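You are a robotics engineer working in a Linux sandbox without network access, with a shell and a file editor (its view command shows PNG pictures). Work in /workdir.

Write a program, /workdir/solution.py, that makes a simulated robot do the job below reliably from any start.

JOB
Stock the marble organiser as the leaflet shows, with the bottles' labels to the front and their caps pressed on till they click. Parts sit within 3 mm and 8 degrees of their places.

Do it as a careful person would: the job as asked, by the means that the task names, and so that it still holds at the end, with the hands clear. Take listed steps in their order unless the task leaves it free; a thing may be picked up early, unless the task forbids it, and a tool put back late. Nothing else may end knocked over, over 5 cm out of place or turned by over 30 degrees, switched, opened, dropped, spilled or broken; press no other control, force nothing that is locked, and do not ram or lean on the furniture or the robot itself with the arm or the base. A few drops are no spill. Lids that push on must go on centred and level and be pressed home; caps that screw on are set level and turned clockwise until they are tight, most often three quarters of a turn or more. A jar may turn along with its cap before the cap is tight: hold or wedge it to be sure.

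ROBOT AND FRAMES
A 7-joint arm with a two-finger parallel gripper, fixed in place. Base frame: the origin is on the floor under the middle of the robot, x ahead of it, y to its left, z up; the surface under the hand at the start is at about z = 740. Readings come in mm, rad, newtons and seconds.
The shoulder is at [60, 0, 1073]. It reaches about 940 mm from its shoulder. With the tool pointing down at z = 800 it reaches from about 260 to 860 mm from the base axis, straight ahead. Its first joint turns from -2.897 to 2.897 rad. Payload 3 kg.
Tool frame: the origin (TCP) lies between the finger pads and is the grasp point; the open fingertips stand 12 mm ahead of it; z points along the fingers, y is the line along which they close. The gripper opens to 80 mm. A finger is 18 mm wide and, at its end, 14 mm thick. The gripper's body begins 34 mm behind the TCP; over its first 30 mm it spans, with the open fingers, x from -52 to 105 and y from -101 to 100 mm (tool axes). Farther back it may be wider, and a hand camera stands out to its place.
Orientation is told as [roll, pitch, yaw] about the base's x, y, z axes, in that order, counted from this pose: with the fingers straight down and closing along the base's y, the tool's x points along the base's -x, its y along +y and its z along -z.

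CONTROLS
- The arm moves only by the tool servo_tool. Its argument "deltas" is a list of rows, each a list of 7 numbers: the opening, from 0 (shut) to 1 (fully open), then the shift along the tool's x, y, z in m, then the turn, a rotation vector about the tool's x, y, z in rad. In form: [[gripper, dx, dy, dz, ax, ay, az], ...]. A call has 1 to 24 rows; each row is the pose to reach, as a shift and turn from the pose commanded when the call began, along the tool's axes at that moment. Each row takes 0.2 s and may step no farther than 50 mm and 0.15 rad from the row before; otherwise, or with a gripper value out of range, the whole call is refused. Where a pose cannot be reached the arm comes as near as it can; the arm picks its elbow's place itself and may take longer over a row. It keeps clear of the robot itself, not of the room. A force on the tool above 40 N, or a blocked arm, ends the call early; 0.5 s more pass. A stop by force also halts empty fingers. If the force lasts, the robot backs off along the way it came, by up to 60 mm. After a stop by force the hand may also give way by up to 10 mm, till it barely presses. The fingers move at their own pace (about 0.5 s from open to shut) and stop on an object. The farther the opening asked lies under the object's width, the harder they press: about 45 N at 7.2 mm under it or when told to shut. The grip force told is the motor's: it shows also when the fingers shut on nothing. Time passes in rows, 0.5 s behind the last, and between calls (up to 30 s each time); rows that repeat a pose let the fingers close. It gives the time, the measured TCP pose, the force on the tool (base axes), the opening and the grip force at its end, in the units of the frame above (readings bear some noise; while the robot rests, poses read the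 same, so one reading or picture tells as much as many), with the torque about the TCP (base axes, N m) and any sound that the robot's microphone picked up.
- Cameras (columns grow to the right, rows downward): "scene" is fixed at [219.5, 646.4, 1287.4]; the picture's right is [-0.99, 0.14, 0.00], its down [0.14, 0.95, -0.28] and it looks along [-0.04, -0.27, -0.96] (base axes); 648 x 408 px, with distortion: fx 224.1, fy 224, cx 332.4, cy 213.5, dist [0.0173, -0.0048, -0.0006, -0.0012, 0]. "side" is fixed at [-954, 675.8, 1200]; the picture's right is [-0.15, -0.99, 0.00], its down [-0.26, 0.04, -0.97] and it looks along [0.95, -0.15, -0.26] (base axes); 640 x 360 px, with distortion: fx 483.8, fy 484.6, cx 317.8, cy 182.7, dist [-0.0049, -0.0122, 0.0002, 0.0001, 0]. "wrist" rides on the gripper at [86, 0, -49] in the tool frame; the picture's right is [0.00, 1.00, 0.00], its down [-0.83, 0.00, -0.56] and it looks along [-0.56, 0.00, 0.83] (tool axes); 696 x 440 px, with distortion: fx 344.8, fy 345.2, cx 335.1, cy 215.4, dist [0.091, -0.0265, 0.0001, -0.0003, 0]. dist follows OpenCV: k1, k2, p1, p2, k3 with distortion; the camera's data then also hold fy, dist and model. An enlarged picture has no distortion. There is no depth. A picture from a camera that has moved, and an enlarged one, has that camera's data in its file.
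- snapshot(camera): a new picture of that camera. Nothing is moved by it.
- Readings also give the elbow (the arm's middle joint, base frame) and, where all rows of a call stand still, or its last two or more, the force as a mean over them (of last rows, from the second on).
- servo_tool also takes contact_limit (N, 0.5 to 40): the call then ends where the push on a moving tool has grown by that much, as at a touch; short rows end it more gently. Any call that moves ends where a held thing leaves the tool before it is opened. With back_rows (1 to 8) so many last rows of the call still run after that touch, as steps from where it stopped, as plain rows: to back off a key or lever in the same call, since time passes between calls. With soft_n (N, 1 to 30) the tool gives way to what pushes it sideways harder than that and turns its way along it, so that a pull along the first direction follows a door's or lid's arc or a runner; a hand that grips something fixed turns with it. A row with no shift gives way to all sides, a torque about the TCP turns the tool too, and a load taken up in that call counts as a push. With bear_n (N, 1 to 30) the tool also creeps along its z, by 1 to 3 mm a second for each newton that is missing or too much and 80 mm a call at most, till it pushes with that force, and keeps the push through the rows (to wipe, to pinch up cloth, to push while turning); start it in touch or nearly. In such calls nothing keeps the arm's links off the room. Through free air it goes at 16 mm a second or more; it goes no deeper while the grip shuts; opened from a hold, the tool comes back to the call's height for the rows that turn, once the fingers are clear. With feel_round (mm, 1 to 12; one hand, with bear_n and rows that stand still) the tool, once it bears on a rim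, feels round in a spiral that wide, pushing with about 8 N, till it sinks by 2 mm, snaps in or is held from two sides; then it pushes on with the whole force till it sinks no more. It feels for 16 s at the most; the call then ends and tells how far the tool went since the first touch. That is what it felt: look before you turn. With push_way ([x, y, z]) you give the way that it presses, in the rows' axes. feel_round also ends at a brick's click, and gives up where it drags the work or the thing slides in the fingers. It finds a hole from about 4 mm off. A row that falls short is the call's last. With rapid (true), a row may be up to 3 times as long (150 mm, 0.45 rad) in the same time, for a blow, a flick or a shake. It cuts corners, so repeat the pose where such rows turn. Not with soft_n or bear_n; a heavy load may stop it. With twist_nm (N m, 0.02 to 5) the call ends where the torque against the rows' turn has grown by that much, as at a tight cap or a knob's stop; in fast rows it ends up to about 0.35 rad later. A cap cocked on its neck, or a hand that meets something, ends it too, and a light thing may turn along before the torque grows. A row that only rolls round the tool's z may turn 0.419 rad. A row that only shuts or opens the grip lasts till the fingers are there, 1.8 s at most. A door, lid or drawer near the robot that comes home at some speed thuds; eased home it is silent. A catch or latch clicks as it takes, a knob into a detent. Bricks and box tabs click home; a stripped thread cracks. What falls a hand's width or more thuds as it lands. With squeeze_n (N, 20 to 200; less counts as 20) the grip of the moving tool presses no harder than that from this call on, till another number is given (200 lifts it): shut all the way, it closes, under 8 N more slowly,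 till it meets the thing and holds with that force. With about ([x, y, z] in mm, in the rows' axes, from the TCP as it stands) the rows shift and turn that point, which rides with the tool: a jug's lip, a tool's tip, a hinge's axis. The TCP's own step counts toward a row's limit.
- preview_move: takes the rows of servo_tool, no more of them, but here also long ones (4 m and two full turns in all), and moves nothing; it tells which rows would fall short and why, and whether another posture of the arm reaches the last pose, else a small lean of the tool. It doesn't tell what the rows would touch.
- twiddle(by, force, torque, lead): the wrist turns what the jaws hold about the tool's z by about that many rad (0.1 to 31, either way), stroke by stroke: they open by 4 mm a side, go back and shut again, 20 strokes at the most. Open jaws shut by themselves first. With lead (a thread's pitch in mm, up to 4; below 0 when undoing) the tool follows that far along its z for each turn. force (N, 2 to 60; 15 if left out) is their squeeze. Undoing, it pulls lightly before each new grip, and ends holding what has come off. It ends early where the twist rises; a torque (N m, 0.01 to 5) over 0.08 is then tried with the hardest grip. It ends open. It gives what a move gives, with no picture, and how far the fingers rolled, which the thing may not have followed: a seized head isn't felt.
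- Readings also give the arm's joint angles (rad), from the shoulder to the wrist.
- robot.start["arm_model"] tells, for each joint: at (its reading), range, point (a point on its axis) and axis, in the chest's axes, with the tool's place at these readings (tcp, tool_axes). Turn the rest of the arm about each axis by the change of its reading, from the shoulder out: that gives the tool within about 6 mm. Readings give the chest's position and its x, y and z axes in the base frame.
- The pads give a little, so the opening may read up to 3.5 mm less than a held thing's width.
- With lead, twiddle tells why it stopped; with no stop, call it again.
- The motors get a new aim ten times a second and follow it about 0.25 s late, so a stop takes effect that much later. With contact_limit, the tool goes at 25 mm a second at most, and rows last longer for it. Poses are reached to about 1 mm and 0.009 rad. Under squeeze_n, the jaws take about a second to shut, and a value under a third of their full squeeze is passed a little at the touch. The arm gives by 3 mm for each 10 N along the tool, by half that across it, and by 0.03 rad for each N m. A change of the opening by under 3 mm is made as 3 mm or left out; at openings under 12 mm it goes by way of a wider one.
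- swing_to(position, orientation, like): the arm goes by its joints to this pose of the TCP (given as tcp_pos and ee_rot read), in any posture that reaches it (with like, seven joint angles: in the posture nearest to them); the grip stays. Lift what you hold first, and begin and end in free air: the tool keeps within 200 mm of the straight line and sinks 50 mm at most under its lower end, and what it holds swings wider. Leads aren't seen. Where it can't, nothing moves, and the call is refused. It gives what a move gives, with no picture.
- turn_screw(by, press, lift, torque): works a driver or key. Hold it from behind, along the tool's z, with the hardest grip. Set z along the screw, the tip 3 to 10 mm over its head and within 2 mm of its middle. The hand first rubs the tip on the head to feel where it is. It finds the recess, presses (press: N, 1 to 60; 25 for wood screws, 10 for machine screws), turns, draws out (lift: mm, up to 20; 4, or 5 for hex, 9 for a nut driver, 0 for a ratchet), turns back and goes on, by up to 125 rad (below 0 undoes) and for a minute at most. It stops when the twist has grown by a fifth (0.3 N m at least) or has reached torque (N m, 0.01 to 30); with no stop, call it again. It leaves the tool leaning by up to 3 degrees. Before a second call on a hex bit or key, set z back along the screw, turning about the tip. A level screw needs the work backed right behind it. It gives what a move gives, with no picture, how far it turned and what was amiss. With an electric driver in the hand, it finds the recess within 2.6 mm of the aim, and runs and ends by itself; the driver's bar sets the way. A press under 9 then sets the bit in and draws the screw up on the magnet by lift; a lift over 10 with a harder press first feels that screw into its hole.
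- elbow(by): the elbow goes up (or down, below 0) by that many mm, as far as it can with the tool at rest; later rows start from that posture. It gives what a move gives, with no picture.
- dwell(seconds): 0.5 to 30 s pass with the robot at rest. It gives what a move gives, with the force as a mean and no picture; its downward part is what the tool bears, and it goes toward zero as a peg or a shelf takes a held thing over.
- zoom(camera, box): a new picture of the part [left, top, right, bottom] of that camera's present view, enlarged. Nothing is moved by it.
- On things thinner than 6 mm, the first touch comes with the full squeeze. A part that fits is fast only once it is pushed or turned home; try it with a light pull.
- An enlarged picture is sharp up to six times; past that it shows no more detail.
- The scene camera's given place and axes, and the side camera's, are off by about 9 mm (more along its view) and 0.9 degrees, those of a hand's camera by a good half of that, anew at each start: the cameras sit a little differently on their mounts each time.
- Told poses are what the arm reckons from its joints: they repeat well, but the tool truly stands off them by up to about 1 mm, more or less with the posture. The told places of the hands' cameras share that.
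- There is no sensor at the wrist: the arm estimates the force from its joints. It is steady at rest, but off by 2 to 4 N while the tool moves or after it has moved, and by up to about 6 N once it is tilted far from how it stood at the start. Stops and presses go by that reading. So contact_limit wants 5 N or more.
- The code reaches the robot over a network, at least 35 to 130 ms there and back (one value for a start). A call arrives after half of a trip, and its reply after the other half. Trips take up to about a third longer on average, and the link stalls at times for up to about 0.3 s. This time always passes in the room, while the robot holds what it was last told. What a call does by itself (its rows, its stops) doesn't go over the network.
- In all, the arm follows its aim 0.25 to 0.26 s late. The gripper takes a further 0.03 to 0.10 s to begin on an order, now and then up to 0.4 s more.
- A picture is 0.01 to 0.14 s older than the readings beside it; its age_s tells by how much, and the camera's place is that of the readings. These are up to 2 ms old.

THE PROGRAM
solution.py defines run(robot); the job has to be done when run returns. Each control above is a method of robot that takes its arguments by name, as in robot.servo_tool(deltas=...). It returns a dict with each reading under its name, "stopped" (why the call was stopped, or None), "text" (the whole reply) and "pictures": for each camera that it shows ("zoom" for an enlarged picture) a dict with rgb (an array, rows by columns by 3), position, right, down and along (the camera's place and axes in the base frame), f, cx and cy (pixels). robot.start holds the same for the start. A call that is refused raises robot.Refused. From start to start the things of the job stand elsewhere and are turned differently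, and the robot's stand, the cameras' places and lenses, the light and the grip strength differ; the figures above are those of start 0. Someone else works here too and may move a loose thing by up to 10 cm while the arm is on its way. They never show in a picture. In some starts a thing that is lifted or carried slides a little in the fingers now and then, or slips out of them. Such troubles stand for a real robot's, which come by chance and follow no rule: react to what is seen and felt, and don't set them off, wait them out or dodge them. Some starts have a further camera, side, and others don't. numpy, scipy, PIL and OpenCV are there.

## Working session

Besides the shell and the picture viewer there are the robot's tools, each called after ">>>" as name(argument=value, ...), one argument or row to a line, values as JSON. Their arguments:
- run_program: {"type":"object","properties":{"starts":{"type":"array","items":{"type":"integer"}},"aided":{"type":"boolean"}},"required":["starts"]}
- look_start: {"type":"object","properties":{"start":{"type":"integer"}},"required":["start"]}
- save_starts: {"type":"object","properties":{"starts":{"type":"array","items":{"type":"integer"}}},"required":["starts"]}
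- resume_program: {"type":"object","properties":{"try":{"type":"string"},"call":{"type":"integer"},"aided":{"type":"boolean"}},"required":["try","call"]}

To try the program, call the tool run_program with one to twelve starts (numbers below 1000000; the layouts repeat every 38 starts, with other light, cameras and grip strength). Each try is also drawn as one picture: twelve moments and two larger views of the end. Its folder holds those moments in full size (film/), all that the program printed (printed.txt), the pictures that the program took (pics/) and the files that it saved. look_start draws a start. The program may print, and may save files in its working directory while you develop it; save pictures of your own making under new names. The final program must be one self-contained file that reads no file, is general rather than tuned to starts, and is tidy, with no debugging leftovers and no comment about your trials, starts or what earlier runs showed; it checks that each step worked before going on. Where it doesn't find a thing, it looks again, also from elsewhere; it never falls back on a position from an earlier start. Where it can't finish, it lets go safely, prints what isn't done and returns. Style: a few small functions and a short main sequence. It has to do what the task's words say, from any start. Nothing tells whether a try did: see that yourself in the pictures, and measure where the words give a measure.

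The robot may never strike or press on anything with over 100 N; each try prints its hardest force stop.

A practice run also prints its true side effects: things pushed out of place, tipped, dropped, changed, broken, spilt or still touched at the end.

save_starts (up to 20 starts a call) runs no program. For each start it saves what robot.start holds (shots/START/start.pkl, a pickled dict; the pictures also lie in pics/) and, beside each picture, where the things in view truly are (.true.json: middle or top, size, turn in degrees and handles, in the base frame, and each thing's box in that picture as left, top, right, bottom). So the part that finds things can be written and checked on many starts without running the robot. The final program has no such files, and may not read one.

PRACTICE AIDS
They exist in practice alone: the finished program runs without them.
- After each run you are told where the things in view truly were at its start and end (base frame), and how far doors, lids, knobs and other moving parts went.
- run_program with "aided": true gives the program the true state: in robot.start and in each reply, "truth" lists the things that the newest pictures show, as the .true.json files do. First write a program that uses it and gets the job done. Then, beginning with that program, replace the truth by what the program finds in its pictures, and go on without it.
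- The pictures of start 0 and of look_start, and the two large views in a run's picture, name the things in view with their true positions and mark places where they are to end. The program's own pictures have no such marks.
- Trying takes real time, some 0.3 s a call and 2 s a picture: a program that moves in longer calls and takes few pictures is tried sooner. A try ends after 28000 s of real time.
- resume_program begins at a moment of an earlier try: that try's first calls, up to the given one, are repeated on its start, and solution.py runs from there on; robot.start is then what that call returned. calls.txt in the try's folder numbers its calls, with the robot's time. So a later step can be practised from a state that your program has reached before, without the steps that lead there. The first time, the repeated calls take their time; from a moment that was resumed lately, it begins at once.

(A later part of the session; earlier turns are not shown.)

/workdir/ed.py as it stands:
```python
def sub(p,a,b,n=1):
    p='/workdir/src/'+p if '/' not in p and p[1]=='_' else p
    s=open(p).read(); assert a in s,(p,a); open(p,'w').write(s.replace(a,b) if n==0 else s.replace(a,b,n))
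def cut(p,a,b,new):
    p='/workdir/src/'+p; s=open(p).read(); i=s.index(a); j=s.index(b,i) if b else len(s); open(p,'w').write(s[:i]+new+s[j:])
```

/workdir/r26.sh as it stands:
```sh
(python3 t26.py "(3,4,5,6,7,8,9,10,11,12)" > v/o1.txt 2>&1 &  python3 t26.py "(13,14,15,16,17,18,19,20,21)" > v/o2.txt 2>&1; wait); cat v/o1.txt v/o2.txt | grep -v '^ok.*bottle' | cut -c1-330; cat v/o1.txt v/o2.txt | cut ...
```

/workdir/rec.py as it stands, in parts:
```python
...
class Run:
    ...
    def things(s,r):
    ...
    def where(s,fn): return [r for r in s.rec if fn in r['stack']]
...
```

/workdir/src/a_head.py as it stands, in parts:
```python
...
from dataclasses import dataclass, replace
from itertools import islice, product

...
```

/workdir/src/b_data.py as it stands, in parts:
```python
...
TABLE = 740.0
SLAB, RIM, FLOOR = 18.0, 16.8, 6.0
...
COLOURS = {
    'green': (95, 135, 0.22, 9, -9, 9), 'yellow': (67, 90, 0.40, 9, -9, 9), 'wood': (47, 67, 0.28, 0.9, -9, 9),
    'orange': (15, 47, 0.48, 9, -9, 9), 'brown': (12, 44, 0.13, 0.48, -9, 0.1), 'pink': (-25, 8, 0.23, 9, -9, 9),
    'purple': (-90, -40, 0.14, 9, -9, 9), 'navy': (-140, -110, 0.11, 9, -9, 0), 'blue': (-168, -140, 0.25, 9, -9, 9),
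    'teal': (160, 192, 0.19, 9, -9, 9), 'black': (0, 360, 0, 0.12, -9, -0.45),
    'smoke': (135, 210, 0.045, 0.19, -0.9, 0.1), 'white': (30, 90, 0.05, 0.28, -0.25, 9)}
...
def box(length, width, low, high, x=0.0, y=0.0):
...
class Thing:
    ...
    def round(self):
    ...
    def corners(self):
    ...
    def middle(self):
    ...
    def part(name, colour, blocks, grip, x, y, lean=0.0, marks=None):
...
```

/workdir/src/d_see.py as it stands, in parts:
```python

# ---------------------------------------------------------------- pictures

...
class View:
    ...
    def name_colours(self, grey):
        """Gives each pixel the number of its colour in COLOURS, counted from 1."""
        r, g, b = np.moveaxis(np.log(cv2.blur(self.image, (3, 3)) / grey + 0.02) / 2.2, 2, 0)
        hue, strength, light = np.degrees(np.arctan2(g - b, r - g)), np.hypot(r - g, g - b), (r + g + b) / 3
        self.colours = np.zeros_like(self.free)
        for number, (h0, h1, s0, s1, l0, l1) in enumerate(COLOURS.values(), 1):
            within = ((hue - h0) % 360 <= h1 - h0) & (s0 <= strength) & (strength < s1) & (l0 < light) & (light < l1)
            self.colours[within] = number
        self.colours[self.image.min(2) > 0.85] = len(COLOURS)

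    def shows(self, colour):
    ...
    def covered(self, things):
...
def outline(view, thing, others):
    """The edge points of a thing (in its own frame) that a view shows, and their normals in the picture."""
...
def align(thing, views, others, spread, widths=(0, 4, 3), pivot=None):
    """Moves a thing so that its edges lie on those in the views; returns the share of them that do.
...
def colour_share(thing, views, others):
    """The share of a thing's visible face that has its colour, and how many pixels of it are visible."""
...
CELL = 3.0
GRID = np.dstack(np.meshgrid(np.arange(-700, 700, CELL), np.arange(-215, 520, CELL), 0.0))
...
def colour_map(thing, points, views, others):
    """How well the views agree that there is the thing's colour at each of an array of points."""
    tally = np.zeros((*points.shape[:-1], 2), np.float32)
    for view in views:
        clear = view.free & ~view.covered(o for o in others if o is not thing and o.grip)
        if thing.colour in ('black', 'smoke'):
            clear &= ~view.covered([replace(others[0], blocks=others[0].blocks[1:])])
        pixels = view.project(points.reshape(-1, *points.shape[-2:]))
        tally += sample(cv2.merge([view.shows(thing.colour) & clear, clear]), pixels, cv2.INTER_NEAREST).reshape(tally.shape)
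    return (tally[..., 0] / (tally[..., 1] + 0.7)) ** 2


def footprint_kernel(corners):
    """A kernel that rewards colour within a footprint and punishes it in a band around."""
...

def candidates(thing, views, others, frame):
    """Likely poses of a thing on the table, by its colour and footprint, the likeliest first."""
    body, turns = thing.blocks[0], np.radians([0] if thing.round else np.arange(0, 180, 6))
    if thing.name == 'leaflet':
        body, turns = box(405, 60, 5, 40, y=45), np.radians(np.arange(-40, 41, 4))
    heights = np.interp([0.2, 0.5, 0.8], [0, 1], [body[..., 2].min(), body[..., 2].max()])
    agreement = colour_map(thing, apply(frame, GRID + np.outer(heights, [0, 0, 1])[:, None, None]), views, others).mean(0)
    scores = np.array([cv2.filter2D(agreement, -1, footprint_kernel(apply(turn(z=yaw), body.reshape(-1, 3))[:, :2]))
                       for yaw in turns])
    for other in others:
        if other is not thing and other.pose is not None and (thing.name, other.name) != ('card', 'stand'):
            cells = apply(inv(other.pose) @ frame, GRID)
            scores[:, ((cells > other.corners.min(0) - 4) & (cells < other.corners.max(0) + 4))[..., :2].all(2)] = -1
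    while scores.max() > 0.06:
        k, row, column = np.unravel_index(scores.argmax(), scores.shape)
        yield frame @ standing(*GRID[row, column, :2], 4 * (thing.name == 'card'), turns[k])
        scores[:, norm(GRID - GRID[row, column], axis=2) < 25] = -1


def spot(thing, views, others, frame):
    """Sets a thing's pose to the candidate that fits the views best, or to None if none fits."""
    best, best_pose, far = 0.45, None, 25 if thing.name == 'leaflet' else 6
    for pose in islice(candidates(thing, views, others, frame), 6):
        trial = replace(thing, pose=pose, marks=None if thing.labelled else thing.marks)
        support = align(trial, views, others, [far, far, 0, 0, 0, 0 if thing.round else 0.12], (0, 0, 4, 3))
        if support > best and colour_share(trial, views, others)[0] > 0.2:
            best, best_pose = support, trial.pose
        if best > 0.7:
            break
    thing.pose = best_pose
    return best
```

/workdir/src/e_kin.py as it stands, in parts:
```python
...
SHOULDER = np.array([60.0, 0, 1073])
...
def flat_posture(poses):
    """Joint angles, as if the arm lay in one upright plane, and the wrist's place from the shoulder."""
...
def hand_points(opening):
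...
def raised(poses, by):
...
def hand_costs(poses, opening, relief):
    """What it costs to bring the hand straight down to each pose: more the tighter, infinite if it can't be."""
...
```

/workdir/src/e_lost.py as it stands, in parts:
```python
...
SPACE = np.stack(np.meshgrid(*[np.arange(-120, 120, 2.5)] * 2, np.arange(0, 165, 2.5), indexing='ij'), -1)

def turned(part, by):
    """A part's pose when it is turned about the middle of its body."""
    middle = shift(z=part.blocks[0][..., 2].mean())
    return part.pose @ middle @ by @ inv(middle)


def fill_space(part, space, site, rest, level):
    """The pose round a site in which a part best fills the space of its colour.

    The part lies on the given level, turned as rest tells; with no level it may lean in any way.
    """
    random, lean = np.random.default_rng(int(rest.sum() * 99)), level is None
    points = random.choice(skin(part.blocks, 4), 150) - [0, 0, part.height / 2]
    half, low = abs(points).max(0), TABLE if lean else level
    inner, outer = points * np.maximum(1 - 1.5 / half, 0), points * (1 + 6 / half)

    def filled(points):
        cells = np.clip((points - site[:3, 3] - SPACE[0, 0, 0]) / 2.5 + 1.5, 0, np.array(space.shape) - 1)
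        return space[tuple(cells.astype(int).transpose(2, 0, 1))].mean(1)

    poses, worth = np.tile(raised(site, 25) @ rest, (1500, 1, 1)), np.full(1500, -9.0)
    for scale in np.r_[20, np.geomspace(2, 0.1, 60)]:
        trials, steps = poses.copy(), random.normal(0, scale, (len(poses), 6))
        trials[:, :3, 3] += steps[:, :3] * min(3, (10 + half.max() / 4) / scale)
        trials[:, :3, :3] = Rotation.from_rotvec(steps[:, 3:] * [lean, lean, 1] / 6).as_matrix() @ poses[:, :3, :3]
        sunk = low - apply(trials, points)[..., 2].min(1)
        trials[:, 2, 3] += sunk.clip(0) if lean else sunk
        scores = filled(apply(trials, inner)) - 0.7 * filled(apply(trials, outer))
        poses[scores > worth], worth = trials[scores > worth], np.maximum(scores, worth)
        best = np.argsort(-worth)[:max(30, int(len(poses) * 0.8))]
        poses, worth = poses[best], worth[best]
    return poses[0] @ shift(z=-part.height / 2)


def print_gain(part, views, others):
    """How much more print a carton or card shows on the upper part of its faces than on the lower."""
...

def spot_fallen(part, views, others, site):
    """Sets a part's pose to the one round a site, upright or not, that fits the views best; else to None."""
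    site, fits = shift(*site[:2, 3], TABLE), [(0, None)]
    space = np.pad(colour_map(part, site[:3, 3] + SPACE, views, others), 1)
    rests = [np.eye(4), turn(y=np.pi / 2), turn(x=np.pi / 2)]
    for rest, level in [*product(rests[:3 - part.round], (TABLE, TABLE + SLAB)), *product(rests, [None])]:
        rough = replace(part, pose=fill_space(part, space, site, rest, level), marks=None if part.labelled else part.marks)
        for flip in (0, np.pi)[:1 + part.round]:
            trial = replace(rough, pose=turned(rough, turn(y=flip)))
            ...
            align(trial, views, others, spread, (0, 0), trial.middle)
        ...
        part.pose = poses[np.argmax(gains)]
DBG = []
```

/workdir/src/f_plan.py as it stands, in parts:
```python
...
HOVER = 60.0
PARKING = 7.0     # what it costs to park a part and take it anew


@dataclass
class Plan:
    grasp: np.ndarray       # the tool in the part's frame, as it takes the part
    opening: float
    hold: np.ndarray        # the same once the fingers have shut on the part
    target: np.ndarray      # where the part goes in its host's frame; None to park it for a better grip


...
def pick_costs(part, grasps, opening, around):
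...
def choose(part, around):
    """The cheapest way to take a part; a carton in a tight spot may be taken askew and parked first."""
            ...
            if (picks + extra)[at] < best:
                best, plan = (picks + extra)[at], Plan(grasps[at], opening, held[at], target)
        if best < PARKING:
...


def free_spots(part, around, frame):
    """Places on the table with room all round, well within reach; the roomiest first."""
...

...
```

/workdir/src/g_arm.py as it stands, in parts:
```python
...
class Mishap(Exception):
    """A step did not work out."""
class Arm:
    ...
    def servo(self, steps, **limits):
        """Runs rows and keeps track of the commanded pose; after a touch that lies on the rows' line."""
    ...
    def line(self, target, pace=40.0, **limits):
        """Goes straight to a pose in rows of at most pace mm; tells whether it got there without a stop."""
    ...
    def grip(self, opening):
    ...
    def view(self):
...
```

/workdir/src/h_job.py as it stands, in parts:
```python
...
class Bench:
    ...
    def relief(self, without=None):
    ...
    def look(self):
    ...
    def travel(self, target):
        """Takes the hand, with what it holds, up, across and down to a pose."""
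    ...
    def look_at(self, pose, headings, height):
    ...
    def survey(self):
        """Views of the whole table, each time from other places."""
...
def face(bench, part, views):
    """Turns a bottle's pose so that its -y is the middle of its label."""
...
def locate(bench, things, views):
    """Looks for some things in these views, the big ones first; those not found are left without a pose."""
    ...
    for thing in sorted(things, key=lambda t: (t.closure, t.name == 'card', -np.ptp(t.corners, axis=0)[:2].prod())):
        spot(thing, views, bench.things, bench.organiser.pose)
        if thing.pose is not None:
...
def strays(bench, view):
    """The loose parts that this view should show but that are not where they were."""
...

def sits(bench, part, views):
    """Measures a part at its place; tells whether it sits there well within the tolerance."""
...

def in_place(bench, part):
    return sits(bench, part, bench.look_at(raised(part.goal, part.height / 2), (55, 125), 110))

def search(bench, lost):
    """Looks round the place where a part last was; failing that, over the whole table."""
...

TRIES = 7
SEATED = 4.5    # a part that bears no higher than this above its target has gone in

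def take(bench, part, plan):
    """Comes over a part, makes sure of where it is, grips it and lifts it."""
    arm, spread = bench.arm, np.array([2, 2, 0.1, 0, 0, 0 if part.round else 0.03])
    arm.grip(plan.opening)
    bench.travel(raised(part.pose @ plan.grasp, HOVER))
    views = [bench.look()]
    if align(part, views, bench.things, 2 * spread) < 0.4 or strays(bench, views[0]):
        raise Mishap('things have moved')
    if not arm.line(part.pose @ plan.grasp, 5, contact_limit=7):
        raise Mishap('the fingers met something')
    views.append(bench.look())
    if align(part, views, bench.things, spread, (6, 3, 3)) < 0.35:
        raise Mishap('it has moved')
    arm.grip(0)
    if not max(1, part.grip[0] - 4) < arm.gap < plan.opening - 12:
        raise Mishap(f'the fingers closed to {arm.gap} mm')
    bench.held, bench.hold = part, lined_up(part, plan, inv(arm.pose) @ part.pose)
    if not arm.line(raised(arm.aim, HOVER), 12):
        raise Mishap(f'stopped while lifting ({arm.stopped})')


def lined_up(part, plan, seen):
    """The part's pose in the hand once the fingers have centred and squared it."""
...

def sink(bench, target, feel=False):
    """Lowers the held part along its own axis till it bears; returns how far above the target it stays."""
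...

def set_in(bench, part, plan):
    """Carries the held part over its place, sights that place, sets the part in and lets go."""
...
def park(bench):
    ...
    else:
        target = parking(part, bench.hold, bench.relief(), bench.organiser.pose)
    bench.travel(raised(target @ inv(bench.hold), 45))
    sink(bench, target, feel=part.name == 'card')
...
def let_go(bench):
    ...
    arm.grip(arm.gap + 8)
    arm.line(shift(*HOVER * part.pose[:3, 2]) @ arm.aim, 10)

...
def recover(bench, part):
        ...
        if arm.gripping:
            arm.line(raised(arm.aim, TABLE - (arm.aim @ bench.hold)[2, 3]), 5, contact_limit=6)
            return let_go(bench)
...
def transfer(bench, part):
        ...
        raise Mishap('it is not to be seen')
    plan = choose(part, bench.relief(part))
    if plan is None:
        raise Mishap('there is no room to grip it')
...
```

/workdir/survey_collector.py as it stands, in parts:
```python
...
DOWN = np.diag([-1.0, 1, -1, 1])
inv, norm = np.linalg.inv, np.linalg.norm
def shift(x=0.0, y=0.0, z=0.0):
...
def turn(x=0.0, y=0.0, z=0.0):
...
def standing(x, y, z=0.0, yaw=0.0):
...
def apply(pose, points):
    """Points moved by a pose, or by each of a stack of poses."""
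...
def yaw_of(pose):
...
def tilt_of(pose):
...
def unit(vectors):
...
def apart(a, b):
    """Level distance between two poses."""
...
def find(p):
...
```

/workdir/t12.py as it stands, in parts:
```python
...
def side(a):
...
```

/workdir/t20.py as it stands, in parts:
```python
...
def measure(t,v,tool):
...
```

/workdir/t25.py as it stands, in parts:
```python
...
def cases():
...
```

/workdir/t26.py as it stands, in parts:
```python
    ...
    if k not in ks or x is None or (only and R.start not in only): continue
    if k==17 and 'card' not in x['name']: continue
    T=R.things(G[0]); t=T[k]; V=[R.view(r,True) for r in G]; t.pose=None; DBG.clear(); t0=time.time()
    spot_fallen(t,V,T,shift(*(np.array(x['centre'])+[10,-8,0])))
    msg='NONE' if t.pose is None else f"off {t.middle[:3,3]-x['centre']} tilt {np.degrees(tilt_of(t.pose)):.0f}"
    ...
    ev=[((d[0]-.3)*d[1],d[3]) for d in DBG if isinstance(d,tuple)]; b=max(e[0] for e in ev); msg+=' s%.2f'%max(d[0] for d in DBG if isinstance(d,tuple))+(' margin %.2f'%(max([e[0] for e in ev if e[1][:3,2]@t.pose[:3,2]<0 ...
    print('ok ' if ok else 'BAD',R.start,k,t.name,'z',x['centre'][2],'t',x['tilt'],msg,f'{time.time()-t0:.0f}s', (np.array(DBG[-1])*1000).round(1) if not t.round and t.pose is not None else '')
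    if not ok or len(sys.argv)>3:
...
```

View /workdir/v/a.png

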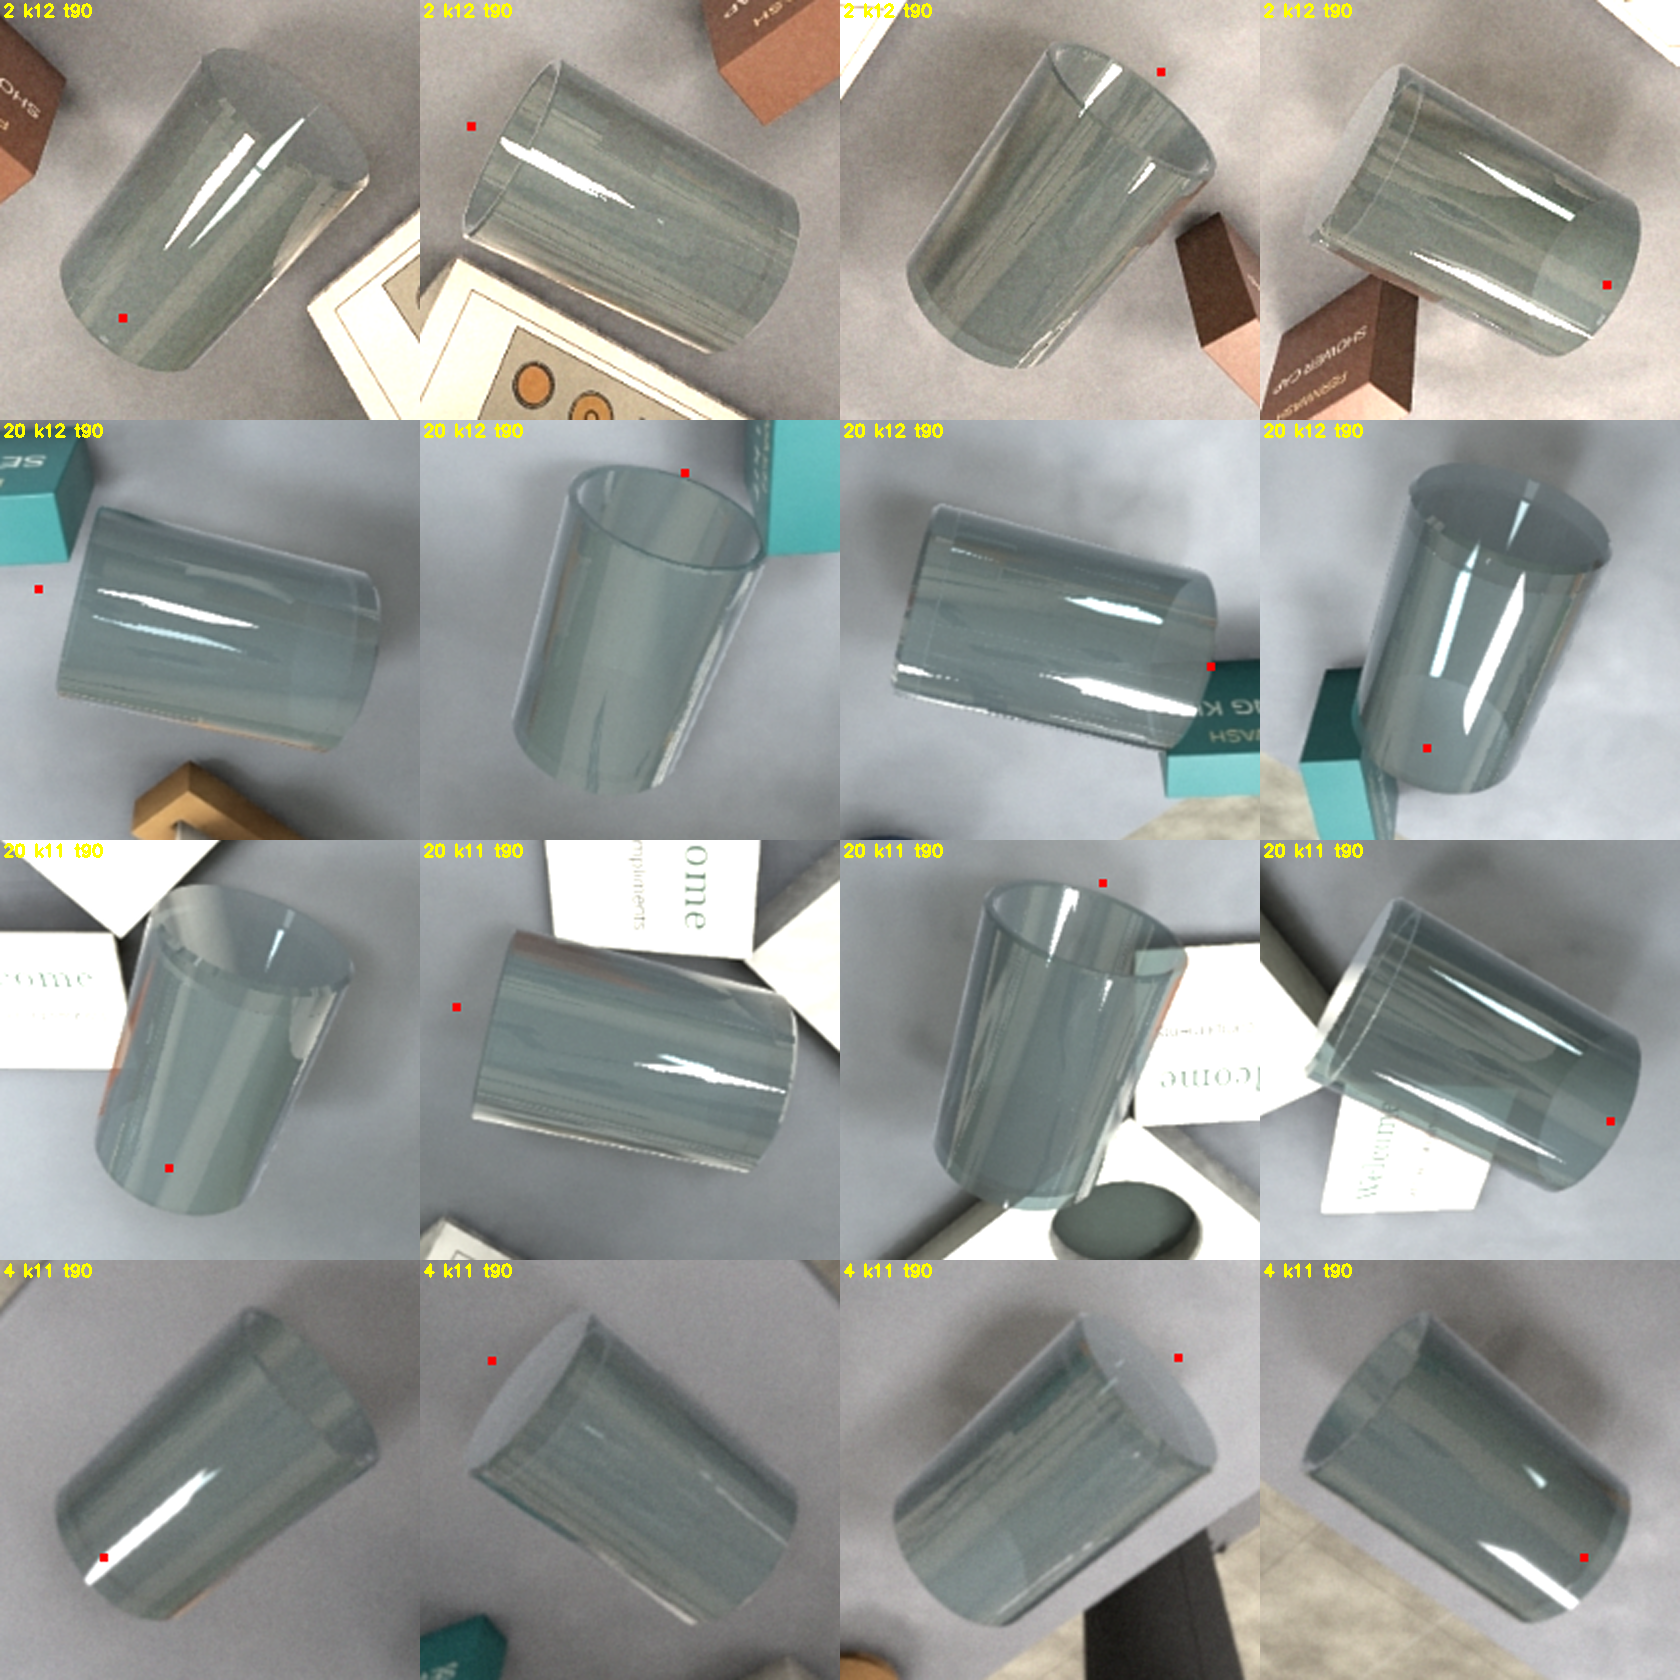

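```bash
cd /workdir && python3 - <<'E'
from ed import *
sub('d_see.py','''        self.colours[self.image.min(2) > 0.85] = len(COLOURS)
''','''        self.colours[(self.image.max(2) > 0.9) & (strength < 0.1)] = len(COLOURS)
''')
# candidates: also on the slab
cut('d_see.py','def candidates','def spot(','''def candidates(thing, views, others, on_slab=False):
    """Likely poses of a thing on the table, by its colour and footprint, the likeliest first."""
    body, turns = thing.blocks[0], np.radians([0] if thing.round else np.arange(0, 180, 6))
    if thing.name == 'leaflet':
        body, turns = box(405, 60, 5, 40, y=45), np.radians(np.arange(-40, 41, 4))
    frame, heights = others[0].pose, np.interp([0.2, 0.5, 0.8], [0, 1], [body[..., 2].min(), body[..., 2].max()])
    floor = GRID + [0, 0, SLAB] * (abs(GRID) < others[0].corners.max(0)).all(2, keepdims=True)
    agreement = colour_map(thing, apply(frame, floor + np.outer(heights, [0, 0, 1])[:, None, None]), views, others).mean(0)
    scores = np.array([cv2.filter2D(agreement, -1, footprint_kernel(apply(turn(z=yaw), body.reshape(-1, 3))[:, :2]))
                       for yaw in turns])
    for other in others[on_slab:]:
        if other is not thing and other.pose is not None and (thing.name, other.name) != ('card', 'stand'):
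            cells = apply(inv(other.pose) @ frame, GRID + [0, 0, other.middle[2, 3] - TABLE])
            scores[:, ((cells > other.corners.min(0) - 4) & (cells < other.corners.max(0) + 4))[..., :2].all(2)] = -1
    while scores.max() > 0.06:
        k, row, column = np.unravel_index(scores.argmax(), scores.shape)
        yield frame @ standing(*GRID[row, column, :2], 4 * (thing.name == 'card'), turns[k])
        scores[:, norm(GRID - GRID[row, column], axis=2) < 25] = -1


''')
sub('d_see.py','''            cells = apply(inv(other.pose) @ frame, GRID + [0, 0, other.middle[2, 3] - TABLE])
            scores[:, ((cells > other.corners.min(0) - 4) & (cells < other.corners.max(0) + 4))[..., :2].all(2)] = -1
''','''            cells = np.int32(((apply(inv(frame) @ other.pose, other.corners) - GRID[0, 0])[:, :2] / CELL).round())
            taken = cv2.fillConvexPoly(np.zeros(GRID.shape[:2], np.uint8), cv2.convexHull(cells), 1)
            scores[:, cv2.dilate(taken, None) > 0] = -1
''')
sub('d_see.py','def spot(thing, views, others, frame):','def spot(thing, views, others):')
sub('d_see.py','candidates(thing, views, others, frame), 6)','candidates(thing, views, others), 6)')
sub('h_job.py','spot(thing, views, bench.things, bench.organiser.pose)','spot(thing, views, bench.things)')

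sub('e_lost.py','''        scores = filled(apply(trials, inner)) - 0.7 * filled(apply(trials, outer))
''','''        scores = (filled(apply(trials, inner)) - 0.7 * filled(apply(trials, outer))
                  - 0.04 * (norm((trials - site)[:, :2, 3], axis=1) / half.max()) ** 2)
''')
cut('e_lost.py','def spot_fallen','DBG = []','''def weigh(part, pose, views, others, spread):
    """Fits a part from a rough pose; returns the weight of the evidence, the share of its edges found and the pose."""
    trial = replace(part, pose=pose, marks=None if part.labelled else part.marks)
    align(trial, views, others, spread, (0, 0), trial.middle)
    share = align(trial, views, others, [3, 3, 1.5, 0.04, 0.04, 0.06], (5, 3, 3), trial.middle)
    share *= trial.lowest > TABLE - 3 and colour_share(trial, views, others)[0] > 0.12
    count = sum(len(outline(view, trial, others)[0]) for view in views)
    DBG.append((share, count, colour_share(trial, views, others)[0], trial.pose))
    return (share - 0.3) * count, share, trial.pose


def any_way_up(part, views, others, site):
    """The pose round a site, upright or not, that fits the views best, with the share of edges found."""
    site, fits, flips = shift(*site[:2, 3], TABLE), [], (0, np.pi)[:1 + part.round]
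    space = np.pad(colour_map(part, site[:3, 3] + SPACE, views, others), 1)
    rests, free = [np.eye(4), turn(y=np.pi / 2), turn(x=np.pi / 2)], [5, 5, 5, 0.15, 0.15, 0.15]
    for rest, level in [*product(rests[:3 - part.round], (TABLE, TABLE + SLAB)), *product(rests, [None])]:
        rough = fill_space(part, space, site, rest, level)
        for pose in (turned(part, rough, turn(y=flip)) for flip in flips):
            pose = raised(pose, level - replace(part, pose=pose).lowest if level else 0)
            fits.append(weigh(part, pose, views, others, [7, 7, 0, 0, 0, 0.2] if level else free))
    for jolt in np.random.default_rng(0).normal(0, 0.2, (8, 3)):
        _, share, best = max(fits, key=lambda fit: fit[0])
        if 0.35 < share < 0.6:
            fits += [weigh(part, turned(part, best, turn(*jolt) @ turn(y=flip)), views, others, free) for flip in flips]
    return max(fits, key=lambda fit: fit[0])[1:]


def print_up(part, views, others):
    """Of the poses that a carton's outline can't tell apart, the one with its print the right way up."""
    square = abs(np.ptp(part.corners[:, 0]) - part.height) < 2
    poses = [turned(part, part.pose, turn(y=k * np.pi / 2)) for k in range(0, 4, 1 if square else 2)]
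    DBG.append([print_gain(replace(part, pose=pose), views, others) for pose in poses])
    return max(poses, key=lambda pose: print_gain(replace(part, pose=pose), views, others))
''')
sub('e_lost.py','def turned(part, by):','def turned(part, pose, by):')
sub('e_lost.py','    return part.pose @ middle @ by','    return pose @ middle @ by')
sub('t26.py',"    spot_fallen(t,V,T,shift(*(np.array(x['centre'])+[10,-8,0])))","""    cs=list(islice(candidates(t,V[:4],T,True),6)); rank=[i for i,p in enumerate(cs) if norm(p[:2,3]-x['centre'][:2])<max(15,t.corners.max()*.6)]
    site=cs[rank[0]] if rank else shift(*(np.array(x['centre'])+[10,-8,0]))
    s,t.pose=any_way_up(t,V,T,site)
    if not t.round: t.pose=print_up(t,V,T)""")
sub('t26.py',"    print('ok ' if ok","    msg+=f' rank {rank[:1]} {norm(site[:2,3]-x[\"centre\"][:2]):.0f}'\n    print('ok ' if ok")
E
bash r26.sh >/dev/null; cat v/o1.txt v/o2.txt | grep -v 'rank \[0\]' | cut -c1-200;  cat v/o1.txt v/o2.txt | grep BAD
```

```text
ok  1 10 cap z 748.0 t 0 off [ 0.1  -0.12 -0.75] tilt 1 s0.81 margin 0.87 rank [] 13 6s 
BAD 20 7 cap z 748.0 t 0 off [ 27.49 -15.51   1.27] tilt 86 s0.28 margin -0.00 rank [] 13 5s 
      0.16 469 c0.6 t1 d30 | 0.18 619 c0.4 t180 d32 | 0.20 472 c0.3 t2 d35 | 0.19 617 c0.4 t179 d29 | 0.14 510 c0.5 t90 d29 | 0.15 507 c0.6 t90 d29 | 0.15 532 c0.4 t89 d37 | 0.15 514 c0.3 t90 d39 | 0.
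ok  20 9 cap z 748.0 t 0 off [-0.5  -0.16 -1.05] tilt 1 s0.79 margin 0.81 rank [] 13 5s 
ok  4 8 cap z 748.0 t 0 off [-1.37 -0.54 -0.74] tilt 3 s0.75 margin 0.98 rank [] 13 5s 
      0.22 968 c0.9 t2 d11 | 0.18 1034 c0.7 t1 d17 | 0.23 1029 c0.8 t90 d5 | 0.19 974 c0.7 t91 d28 | 0.24 821 c0.8 t89 d27 | 0.33 1017 c0.9 t91 d20 | 0.00 936 c0.9 t16 d18 | 0.23 984 c0.7 t93 d17 | 0.
ok  2 17 card z 741.0 t 90 off [-0.1  -0.19  0.14] tilt 90 s0.82 rank [3] 14 7s [-166.   159.3]
BAD 20 17 card z 751.0 t 69 off [-2.89  4.    5.26] tilt 91 s0.49 rank [5] 1 8s [-0.2 -0. ]
      0.27 1008 c0.7 t1 d20 | 0.24 1006 c0.6 t3 d42 | 0.25 928 c0.7 t88 d28 | 0.28 930 c0.5 t91 d39 | 0.37 952 c0.8 t91 d10 | 0.33 952 c0.7 t90 d11 | 0.00 948 c0.9 t89 d6 | 0.47 948 c0.9 t89 d7 | 0.48
BAD 20 7 cap z 748.0 t 0 off [ 27.49 -15.51   1.27] tilt 86 s0.28 margin -0.00 rank [] 13 5s 
BAD 1 17 card z 769.0 t 103 off [ 12.07  10.72 -11.16] tilt 89 s0.33 rank [0] 8 6s [-15.1  17.5]
BAD 20 17 card z 751.0 t 69 off [-2.89  4.    5.26] tilt 91 s0.49 rank [5] 1 8s [-0.2 -0. ]
```

```bash
cd /workdir && cat > t29.py <<'E'
from t25 import *
for thr in (-.45,-.6,-.75):
  COLOURS['black']=(0,360,0,.12,-9,thr); print(thr)
  for R,G,k,x,c in cases():
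    if x is None or k not in (7,8,9,10,13): continue
    T=R.things(G[0]); t=T[k]; V=[R.view(r,True) for r in G[:4]]; t.pose=None
    cs=list(islice(candidates(t,V,T,True),12)); d=[int(norm(p[:2,3]-x['centre'][:2])) for p in cs]
    print('  ',R.start,k,apply(inv(T[0].pose),x['centre']).round(),d,[round(colour_share(replace(t,pose=standing(*x['centre'][:2],x['centre'][2]-8)),[v],T)[0],2) for v in V] if k<13 else '')
E
python3 t29.py
```

```text
-0.45
   1 10 [-426. -132.    8.] [274, 203, 256, 143, 230, 291, 288, 186, 507, 304, 313, 154] [np.float64(0.88), np.float64(0.96), np.float64(0.0), np.float64(0.0)]
   1 13 [-13. -81.  28.] [1, 27, 53, 26, 53, 79, 78, 31, 77, 100, 103, 102] 
   2 9 [35. 76. 26.] [4, 94, 291, 275, 448, 267, 237, 536, 263, 275, 208, 111] [np.float64(0.92), np.float64(0.76), np.float64(0.89), np.float64(0.45)]
   2 13 [-247.  223.   17.] [4, 27, 25, 51, 49, 76, 75, 30, 309, 358, 36, 22] 
   20 13 [-548. -113.   10.] [9, 24, 30, 49, 56, 382, 74, 355, 74, 408, 98, 87] 
   20 7 [-372. -179.    8.] [208, 124, 260, 195, 162, 236, 329, 370, 239, 351, 332, 338] [np.float64(0.1), np.float64(0.91), np.float64(0.87), np.float64(0.89)]
   20 9 [-372. -179.    8.] [209, 122, 168, 234, 206, 477, 267, 239, 120, 146, 233, 192] [np.float64(0.3), np.float64(0.93), np.float64(0.88), np.float64(0.91)]
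   4 8 [-415. -163.    8.] [159, 113, 339, 257, 284, 273, 285, 315, 270, 179, 299, 144] [np.float64(0.26), np.float64(0.0), np.float64(0.93), np.float64(0.45)]
   4 13 [-142.  -18.   33.] [3, 24, 30, 57, 50, 50, 24, 49, 77, 82, 66, 73] 
   5 9 [-405.  -35.    8.] [1, 149, 193, 171, 303, 242, 232, 165, 438, 229, 316, 53] [np.float64(0.92), np.float64(0.86), np.float64(0.0), np.float64(1.0)]
   5 13 [52. 27. 59.] [21, 6, 52, 79, 32, 59, 106, 20, 32, 95, 95, 124] 
-0.6
   1 10 [-426. -132.    8.] [274, 212, 256, 186, 507, 287, 347, 141] [np.float64(0.83), np.float64(0.9), np.float64(0.0), np.float64(0.0)]
   1 13 [-13. -81.  28.] [1, 27, 52, 26, 56, 76, 81, 26, 80, 27, 101, 105] 
   2 9 [35. 76. 26.] [2, 291, 448, 274, 277, 92, 237, 540, 330, 299, 308, 277] [np.float64(0.88), np.float64(0.73), np.float64(0.87), np.float64(0.38)]
   2 13 [-247.  223.   17.] [6, 27, 27, 51, 52, 76, 78, 358, 335, 319, 33, 384] 
   20 13 [-548. -113.   10.] [9, 28, 30, 52, 55, 378, 75, 83, 353, 406, 80, 34] 
   20 7 [-372. -179.    8.] [208, 260, 127, 164, 208, 236, 329, 370, 340, 109, 332, 350] [np.float64(0.0), np.float64(0.82), np.float64(0.63), np.float64(0.85)]
   20 9 [-372. -179.    8.] [208, 124, 164, 236, 477, 209, 268, 106, 241, 157, 221, 231] [np.float64(0.1), np.float64(0.67), np.float64(0.83), np.float64(0.85)]
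   4 8 [-415. -163.    8.] [159, 339, 110, 284, 185, 256] [np.float64(0.13), np.float64(0.0), np.float64(0.82), np.float64(0.38)]
   4 13 [-142.  -18.   33.] [0, 27, 27, 54, 53, 79, 52, 52, 26, 25, 80, 75] 
   5 9 [-405.  -35.    8.] [1, 152, 193, 303, 173, 438, 168, 232, 241, 316, 302, 297] [np.float64(0.87), np.float64(0.81), np.float64(0.0), np.float64(0.97)]
   5 13 [52. 27. 59.] [16, 43, 11, 70, 38, 94, 65, 103, 20, 81, 39, 35] 
-0.75
   1 10 [-426. -132.    8.] [274, 186, 253, 221, 507, 288, 347] [np.float64(0.53), np.float64(0.84), np.float64(0.0), np.float64(0.0)]
   1 13 [-13. -81.  28.] [1, 30, 27, 56, 52, 80, 27, 29, 76, 99, 77, 52] 
   2 9 [35. 76. 26.] [4, 291, 448, 278, 278, 330, 299, 308, 318, 333, 540] [np.float64(0.79), np.float64(0.72), np.float64(0.83), np.float64(0.33)]
   2 13 [-247.  223.   17.] [8, 24, 31, 58, 48, 83, 73, 347, 371, 331, 36, 395] 
   20 13 [-548. -113.   10.] [9, 30, 28, 55, 52, 376, 350, 401, 83, 73, 80, 325] 
   20 7 [-372. -179.    8.] [208, 260, 125, 162, 210, 236, 329, 370, 332, 338, 345, 354] [np.float64(0.0), np.float64(0.73), np.float64(0.41), np.float64(0.78)]
   20 9 [-372. -179.    8.] [208, 123, 164, 234, 206, 474, 265, 154, 105, 228, 323] [np.float64(0.0), np.float64(0.47), np.float64(0.49), np.float64(0.79)]
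   4 8 [-415. -163.    8.] [159, 339, 284] [np.float64(0.08), np.float64(0.0), np.float64(0.27), np.float64(0.34)]
   4 13 [-142.  -18.   33.] [0, 27, 27, 54, 78, 53, 25, 75, 80, 48, 34, 26] 
   5 9 [-405.  -35.    8.] [1, 152, 188, 303, 438, 171, 168, 316, 234, 302, 296, 295] [np.float64(0.81), np.float64(0.76), np.float64(0.0), np.float64(0.9)]
   5 13 [52. 27. 59.] [13, 40, 14, 67, 41, 91, 109, 68, 20, 79, 86, 38] 
```

```bash
cd /workdir && python3 - <<'E'
from ed import *
sub('d_see.py',"""        clear = view.free & ~view.covered(o for o in others if o is not thing and o.grip)
        if thing.colour in ('black', 'smoke'):
            clear &= ~view.covered([replace(others[0], blocks=others[0].blocks[1:])])
""","""        clear = view.free & ~view.covered(alike + [o for o in others if o is not thing and o.grip])
""")
sub('d_see.py',"""    tally = np.zeros((*points.shape[:-1], 2), np.float32)
""","""    tally, organiser = np.zeros((*points.shape[:-1], 2), np.float32), others[0]
    alike = ([replace(organiser, blocks=organiser.blocks[1:])] if thing.colour in ('black', 'smoke')
             else [o for o in others if o is not thing and o.colour == thing.colour])
""")
sub('e_lost.py','def turned(','''def sites(part, views, others):
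    """Places on the table or the slab where a part may lie, the likeliest first."""
    low, width, length = np.sort(np.ptp(part.blocks[0], axis=(0, 1)))
    flat = replace(part, blocks=[box(length, width, 0, low)], pose=None)
    return candidates(flat, views, [other for other in others if other is not part], on_slab=True)


def turned(''')
sub('t26.py',"candidates(t,V[:4],T,True)","sites(t,V[:4],T)")
sub('t26.py',"    if k==17 and","    if (R.start,k) in ((1,10),(20,7),(20,9),(4,8)): continue\n    if k==17 and")

# ---- planning
sub('f_plan.py','''PARKING = 7.0     # what it costs to park a part and take it anew
''','''PARKING = 7.0     # what it costs to park a part and take it anew
WIDEST = 66.0     # what the fingers take with room to spare
UP = np.array([0, 0, 1.0])
''')
sub('f_plan.py','''    opening: float
''','''    width: float            # of the part between the fingers
    opening: float
''')
sub('f_plan.py',"Plan(grasps[at], opening, held[at], target)","Plan(grasps[at], part.grip[0], opening, held[at], target)")
cut('f_plan.py','def free_spots',None,'''def rests(part, hold, width):
    """Poses over the origin in which a held part can be left on the table, with their costs, the cheapest first.

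    A pose costs the more, the more quarter turns it leaves to be made and the farther the part has to tip by itself.
    """
    closing, hand, found = hold[1, :3], apply(inv(hold), hand_points(width + 7)), []
    end = unit(np.cross(closing, UP)) if part.round else np.array([1.0, 0, 0])
    front, long = np.cross(UP, end), np.ptp(part.corners[:, 0]) > WIDEST
    for up, turns in (UP, 0), (end, 1), (-end, 1), (front, 1 + long), (-front, 1 + long), (-UP, 2):
        if abs(up @ closing) < 0.5:
            level, way = np.eye(4), unit(np.cross(closing, up))
            level[:3, :3] = way, np.cross(up, way), up
            size = np.ptp(apply(level, part.corners), axis=0)
            for slack in np.linspace(-0.75, 0.75, 13) * np.arctan2(size[0], size[2]):
                pose = replace(part, pose=turn(y=slack) @ level)
                pose = shift(*-pose.middle[:2, 3], -pose.lowest) @ pose.pose
                if (hand @ pose[2, :3]).min() + pose[2, 3] > 2:
                    found.append((2 * PARKING * turns + 10 * abs(slack) + 2 * tilt_of(pose @ inv(hold) @ DOWN) ** 2, pose))
    return sorted(found, key=lambda rest: rest[0])


def side_holds(part):
    """Tool poses on a part from all sides, with the width between the fingers and a cost for each."""
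    body, slope = part.blocks[0].reshape(-1, 3), np.arctan2(part.pose[2, 1], part.pose[2, 0])
    frames = ([turn(z=slope + yaw) for yaw in np.radians(np.arange(0, 360, 30))] if part.round
              else [turn(z=yaw) @ turn(x=roll) for yaw, roll in np.pi / 2 * np.array([[0, 0], [2, 0], [1, 0], [3, 0], [0, 1], [0, 3]])])
    for frame in frames:
        size, skew = np.ptp(apply(inv(frame), body), axis=0), abs(part.pose[2] @ frame[:, 1])
        reach = np.maximum(size / 2 - 5, 0) * [not part.round, 0, 1]
        if size[1] < WIDEST and skew < 0.45:
            for x, z, back, pitch in product({*np.linspace(-1, 1, 5) * reach[0]}, {*np.linspace(-1, 1, 5) * reach[2]},
                                             (0, 5, 9), np.radians(np.arange(0, 360, 7.5))):
                grasp = shift(*body.mean(0)) @ frame @ shift(x, 0, z) @ turn(y=pitch) @ shift(z=-back)
                tilt = tilt_of(part.pose @ grasp @ DOWN)
                if tilt < 1.05:
                    yield grasp, size[1], 2 * tilt ** 2 + 6 * skew + back / 4 + np.hypot(x, z) / 30


def tumble(part, around):
    """The cheapest way to take a part that has fallen and to leave it nearer to upright, or at least in the open."""
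    grasps, widths, costs = map(np.array, zip(*side_holds(part)))
    for width in set(widths):
        costs[widths == width] += pick_costs(part, grasps[widths == width], min(80, width + 16), around)
    best, plan = np.inf, None
    for k in np.argsort(costs)[:600]:
        for cost, _ in rests(part, inv(grasps[k]), widths[k])[:1] if costs[k] < best else ():
            if costs[k] + cost < best:
                best, plan = costs[k] + cost, Plan(grasps[k], widths[k], min(80, widths[k] + 16), grasps[k], None)
    return plan


def free_spots(size, near, around, frame):
    """Places on the table with room all round, well within reach; the roomiest first."""
    spots = apply(frame, GRID[15:150:5, 60:-60:5].reshape(-1, 3))
    cells, radius = around.cells(spots), norm(spots[:, :2] - SHOULDER[:2], axis=1)
    room = cv2.distanceTransform(np.uint8(around.maps[0] == 0), cv2.DIST_L2, 5)[cells[:, 1], cells[:, 0]] * around.CELL
    usable = (room > size + 5) & (apply(inv(frame), spots)[:, 1] > size - 180) & (radius > 370) & (radius < 730)
    score = np.where(usable, np.minimum(room - size, 70) - 0.04 * norm(spots - near[:3, 3], axis=1), -np.inf)
    while np.isfinite(score.max()):
        yield spots[score.argmax()]
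        score[norm(spots - spots[score.argmax()], axis=1) < 70] = -np.inf


def parking(part, hold, width, around, frame):
    """A free place on the table for a held part, with room for the hand now and, if it lies, from the other side."""
    for _, rest in rests(part, hold, width):
        size = norm(apply(rest, part.corners)[:, :2], axis=1).max()
        spots = [*islice(free_spots(size, part.pose, around, frame), 8)] or [(*part.middle[:2, 3], TABLE)]
        targets = np.array([[standing(*spot, yaw) @ rest for yaw in np.radians(np.arange(0, 360, 20))] for spot in spots])
        costs = hand_costs(targets @ inv(hold), width + 7, around)
        costs += (tilt_of(rest) > 1) * np.roll(costs, 9, 1).clip(0, 5) + np.linspace(0, 1.5, len(spots))[:, None]
        targets = targets.reshape(-1, 4, 4)
        spins = flat_posture(np.r_[[part.pose], targets] @ inv(hold))[0][:, 6]
        if np.isfinite(costs).any():
            return targets[(costs.ravel() + 0.5 * abs(spins[1:] - spins[0])).argmin()]
''')

# ---- job
cut('h_job.py','def sits(','def in_place(','''def measure(bench, part, views):
    """Fits a part that is in or on its place; returns the share of its edges found."""
    guess, part.pose = part.pose, part.goal @ turn(z=yaw_of(inv(part.goal) @ part.pose))
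    face(bench, part, views)
    spin = 0 if part.round else 0.03
    share = align(part, views, bench.things, [1.5, 1.5, 1, 0.02, 0.02, spin], (6, 4, 3))
    if share < 0.55:
        part.pose = guess
        share = align(part, views, bench.things, [4, 4, 7, 0.1, 0.12, 2 * spin], (0, 0, 5, 3))
    return share


def sits(bench, part, views):
    """Tells whether a part sits in its place, well within the tolerance."""
    share, off, middle = measure(bench, part, views), inv(part.goal) @ part.pose, [0, 0, part.height / 2]
    askew = abs(yaw_of(off)) if part.labelled else 0
    return share > 0.45 and norm(apply(off, middle) - middle) < 2.8 and tilt_of(off) < 0.1 and askew < 0.09


''')
cut('h_job.py','def search(','# ------------------------------------------','''def find(bench, part, views):
    """Looks for a part that may lie any way up, in these views and then from close by."""
    share, pose, last = 0, None, [part.middle] if part.pose is not None else []
    for site in chain(last, islice(sites(part, views, bench.things), 4)):
        share, pose = max((share, pose), any_way_up(part, views, bench.things, site), key=lambda fit: fit[0])
        if share > 0.6:
            break
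    if share > 0.3:
        part.pose = pose
        views = views + bench.look_at(part.middle, (45, 135, 225, 315), 130)
        share, pose = any_way_up(part, views, bench.things, part.middle)
    part.pose = pose if share > 0.5 else None
    if part.pose is not None:
        part.pose = pose if part.round else print_up(part, views, bench.things)
        face(bench, part, views)


def search(bench, lost):
    """Looks round the place where a part last was; failing that, over the whole table."""
    if lost.pose is not None:
        views = bench.look_at(shift(*lost.middle[:2, 3], TABLE), (0, 90, 180, 270), 230)
        missing = {part for view in views for part in strays(bench, view)}
        locate(bench, [part for part in bench.loose if part in missing and part is not lost], views)
        if lost in missing or apart(lost.pose, lost.goal) > 15 or measure(bench, lost, views) < 0.55:
            find(bench, lost, views)
    if any(part.pose is None for part in bench.loose):
        views = bench.survey()
        locate(bench, [part for part in bench.loose if part.pose is None or part is not lost], views)
        for part in bench.loose:
            if part.pose is None:
                find(bench, part, views)


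''')
sub('a_head.py','import islice, product','import chain, islice, product')
sub('h_job.py','TRIES = 7','TRIES = 12')
cut('h_job.py','def take(','def lined_up(','''def take(bench, part, plan):
    """Comes over a part, makes sure of where it is, grips it and lifts it."""
    arm, spread = bench.arm, np.array([2, 2, 0.1, 0, 0, 0 if part.round and tilt_of(part.pose) < 0.2 else 0.03])
    arm.grip(plan.opening)
    bench.travel(raised(part.pose @ plan.grasp, HOVER))
    views = [bench.look()]
    if align(part, views, bench.things, 2 * spread, pivot=part.middle) < 0.4 or strays(bench, views[0]):
        raise Mishap('things have moved')
    if not arm.line(part.pose @ plan.grasp, 5, contact_limit=7):
        raise Mishap('the fingers met something')
    views.append(bench.look())
    if align(part, views, bench.things, spread, (6, 3, 3), part.middle) < 0.35:
        raise Mishap('it has moved')
    arm.grip(0)
    if not max(1, plan.width - 4) < arm.gap < plan.opening - 12:
        raise Mishap(f'the fingers closed to {arm.gap} mm')
    bench.held, bench.hold = part, lined_up(part, plan, inv(arm.pose) @ part.pose)
    if not arm.line(raised(arm.aim, HOVER), 12):
        raise Mishap(f'stopped while lifting ({arm.stopped})')


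''')
cut('h_job.py','def sink(','def set_in(','''def way_out(pose):
    """The direction from which a part comes to a pose, and in which the hand leaves it."""
    return pose[:3, 2] if tilt_of(pose) < 0.2 else UP


def sink(bench, target, feel=False):
    """Lowers the held part till it bears; returns how far above the target it stays."""
    arm, hold, part, up = bench.arm, bench.hold, bench.held, way_out(target)

    def lower(height, pace, **limits):
        return arm.line(shift(*height * up) @ target @ inv(hold), pace, **limits)

    def above():
        return up @ (arm.pose @ hold - target)[:3, 3]

    if lower(30, 10):
        target = shift(*((arm.aim - arm.pose) @ hold)[:2, 3]) @ target
        if lower(15, 5, contact_limit=7):
            lower(0 if part.lean else -3, 1.5, contact_limit=9 if part.round else 6)
    if feel and arm.gripping and above() > SEATED:
        arm.servo(np.zeros((3, 6)), bear_n=8, feel_round=4, push_way=(-up @ arm.pose[:3, :3]).tolist())
    if not arm.gripping:
        raise Mishap('it slipped out')
    return above()


''')
sub('h_job.py','''        target = parking(part, bench.hold, bench.relief(), bench.organiser.pose)
''','''        target = parking(part, bench.hold, bench.arm.gap, bench.relief(), bench.organiser.pose)
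    if target is None:
        raise Mishap('there is no room to set it down')
''')
sub('h_job.py',"HOVER * part.pose[:3, 2])","HOVER * way_out(part.pose))")
sub('h_job.py','''    plan = choose(part, bench.relief(part))
''','''    around = bench.relief(part)
    plan = (choose(part, around) if tilt_of(part.pose) < 0.5 else None) or tumble(part, around)
''')
sub('h_job.py',"TABLE - (arm.aim @ bench.hold)[2, 3]), 5","TABLE - replace(part, pose=arm.aim @ bench.hold).lowest), 5")
E
cat t6.py | head -40; bash r26.sh >/dev/null; cat v/o1.txt v/o2.txt | grep -v 'rank \[0\]' | cut -c1-200;  cat v/o1.txt v/o2.txt | grep BAD
```

```text
exec(open('dev.py').read().replace("'abcde'","'abcdef'"))
OO=pickle.load(open('org2.pkl','rb'))
def describe(p):
    if p is None: return 'NONE'
    g=p.hold@DOWN; yaw=yaw_of(g); pitch=rotvec(turn(z=-yaw)@g)[1]; roll=2*rotvec(p.grasp@inv(p.hold))[0]
    return '%s p%d r%d s%d h%d'%('STAGE' if p.target is None else 'dir',np.degrees(pitch).round(),np.degrees(roll).round(),norm(g[:2,3]),g[2,3])
for i in map(int,sys.argv[1:] or range(38)):
    org,leaf,stand,parts=furnish(); known=[org,leaf,stand]+parts; t0=time.time()
    x,y,a=OO[i]; org.pose=standing(x,y,740,a); T=true_things(i)
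    for k,t in T.items(): parts[k].pose=t.pose
    stand.pose=raised(parts[14].pose,-4)
    for f in glob.glob(f'runs/013_start{i}/found.pkl'):
        for t,(n,p) in zip(known,pickle.load(open(f,'rb'))): t.pose=p
    out=[]
    for k,part in enumerate(parts):
        for it in range(3*(part.pose is not None)):
            rel=Relief([t for t in known if t is not part]); p=choose(part,rel); s=describe(p)
            if p is None: out.append(part.name+' NONE'); break
            tgt=parking(part,inv(p.hold),rel,org.pose) if p.target is None else part.host.pose@p.target
            J=posture(np.array([raised(part.pose@p.grasp,100),raised(tgt@p.hold,100)])); tilt=np.degrees(tilt_of(link_poses(np.linspace(*J,30))[-1]@inv(p.hold)).max())
            if not s.startswith('dir') or tilt>20: out.append('%s(r%d): %s T%d'%(part.name.split()[0],norm(part.pose[:2,3]-[60,0]),s,tilt))
            part.pose=tgt
            if p.target is not None: break
        part.pose=part.goal
    if out: print(i,'; '.join(out),flush=True)
ok  2 11 glass z 779.0 t 0 off [ 0.11  0.27 -0.43] tilt 0 s0.73 margin 0.86 rank [1] 2 9s 
ok  4 12 glass z 779.0 t 0 off [-0.24 -0.02 -0.29] tilt 0 s0.62 margin 0.86 rank [1] 2 19s 
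      0.22 701 c0.8 t1 d16 | 0.21 1040 c0.7 t2 d19 | 0.23 1029 c0.8 t90 d5 | 0.18 978 c0.7 t90 d28 | 0.25 821 c0.8 t89 d27 | 0.41 877 c0.9 t91 d9 | 0.00 1014 c0.8 t25 d13 | 0.52 931 c0.8 t92 d7 | 0.38
ok  4 17 card z 768.0 t 0 off [-0.88 -0.17  0.02] tilt 0 s0.87 rank [] 13 5s [ 20.1 -28.8]
BAD 1 17 card z 769.0 t 103 off [-1.99 -6.15  1.06] tilt 85 s0.55 rank [0] 3 9s [ 8.6 -8.9]
```

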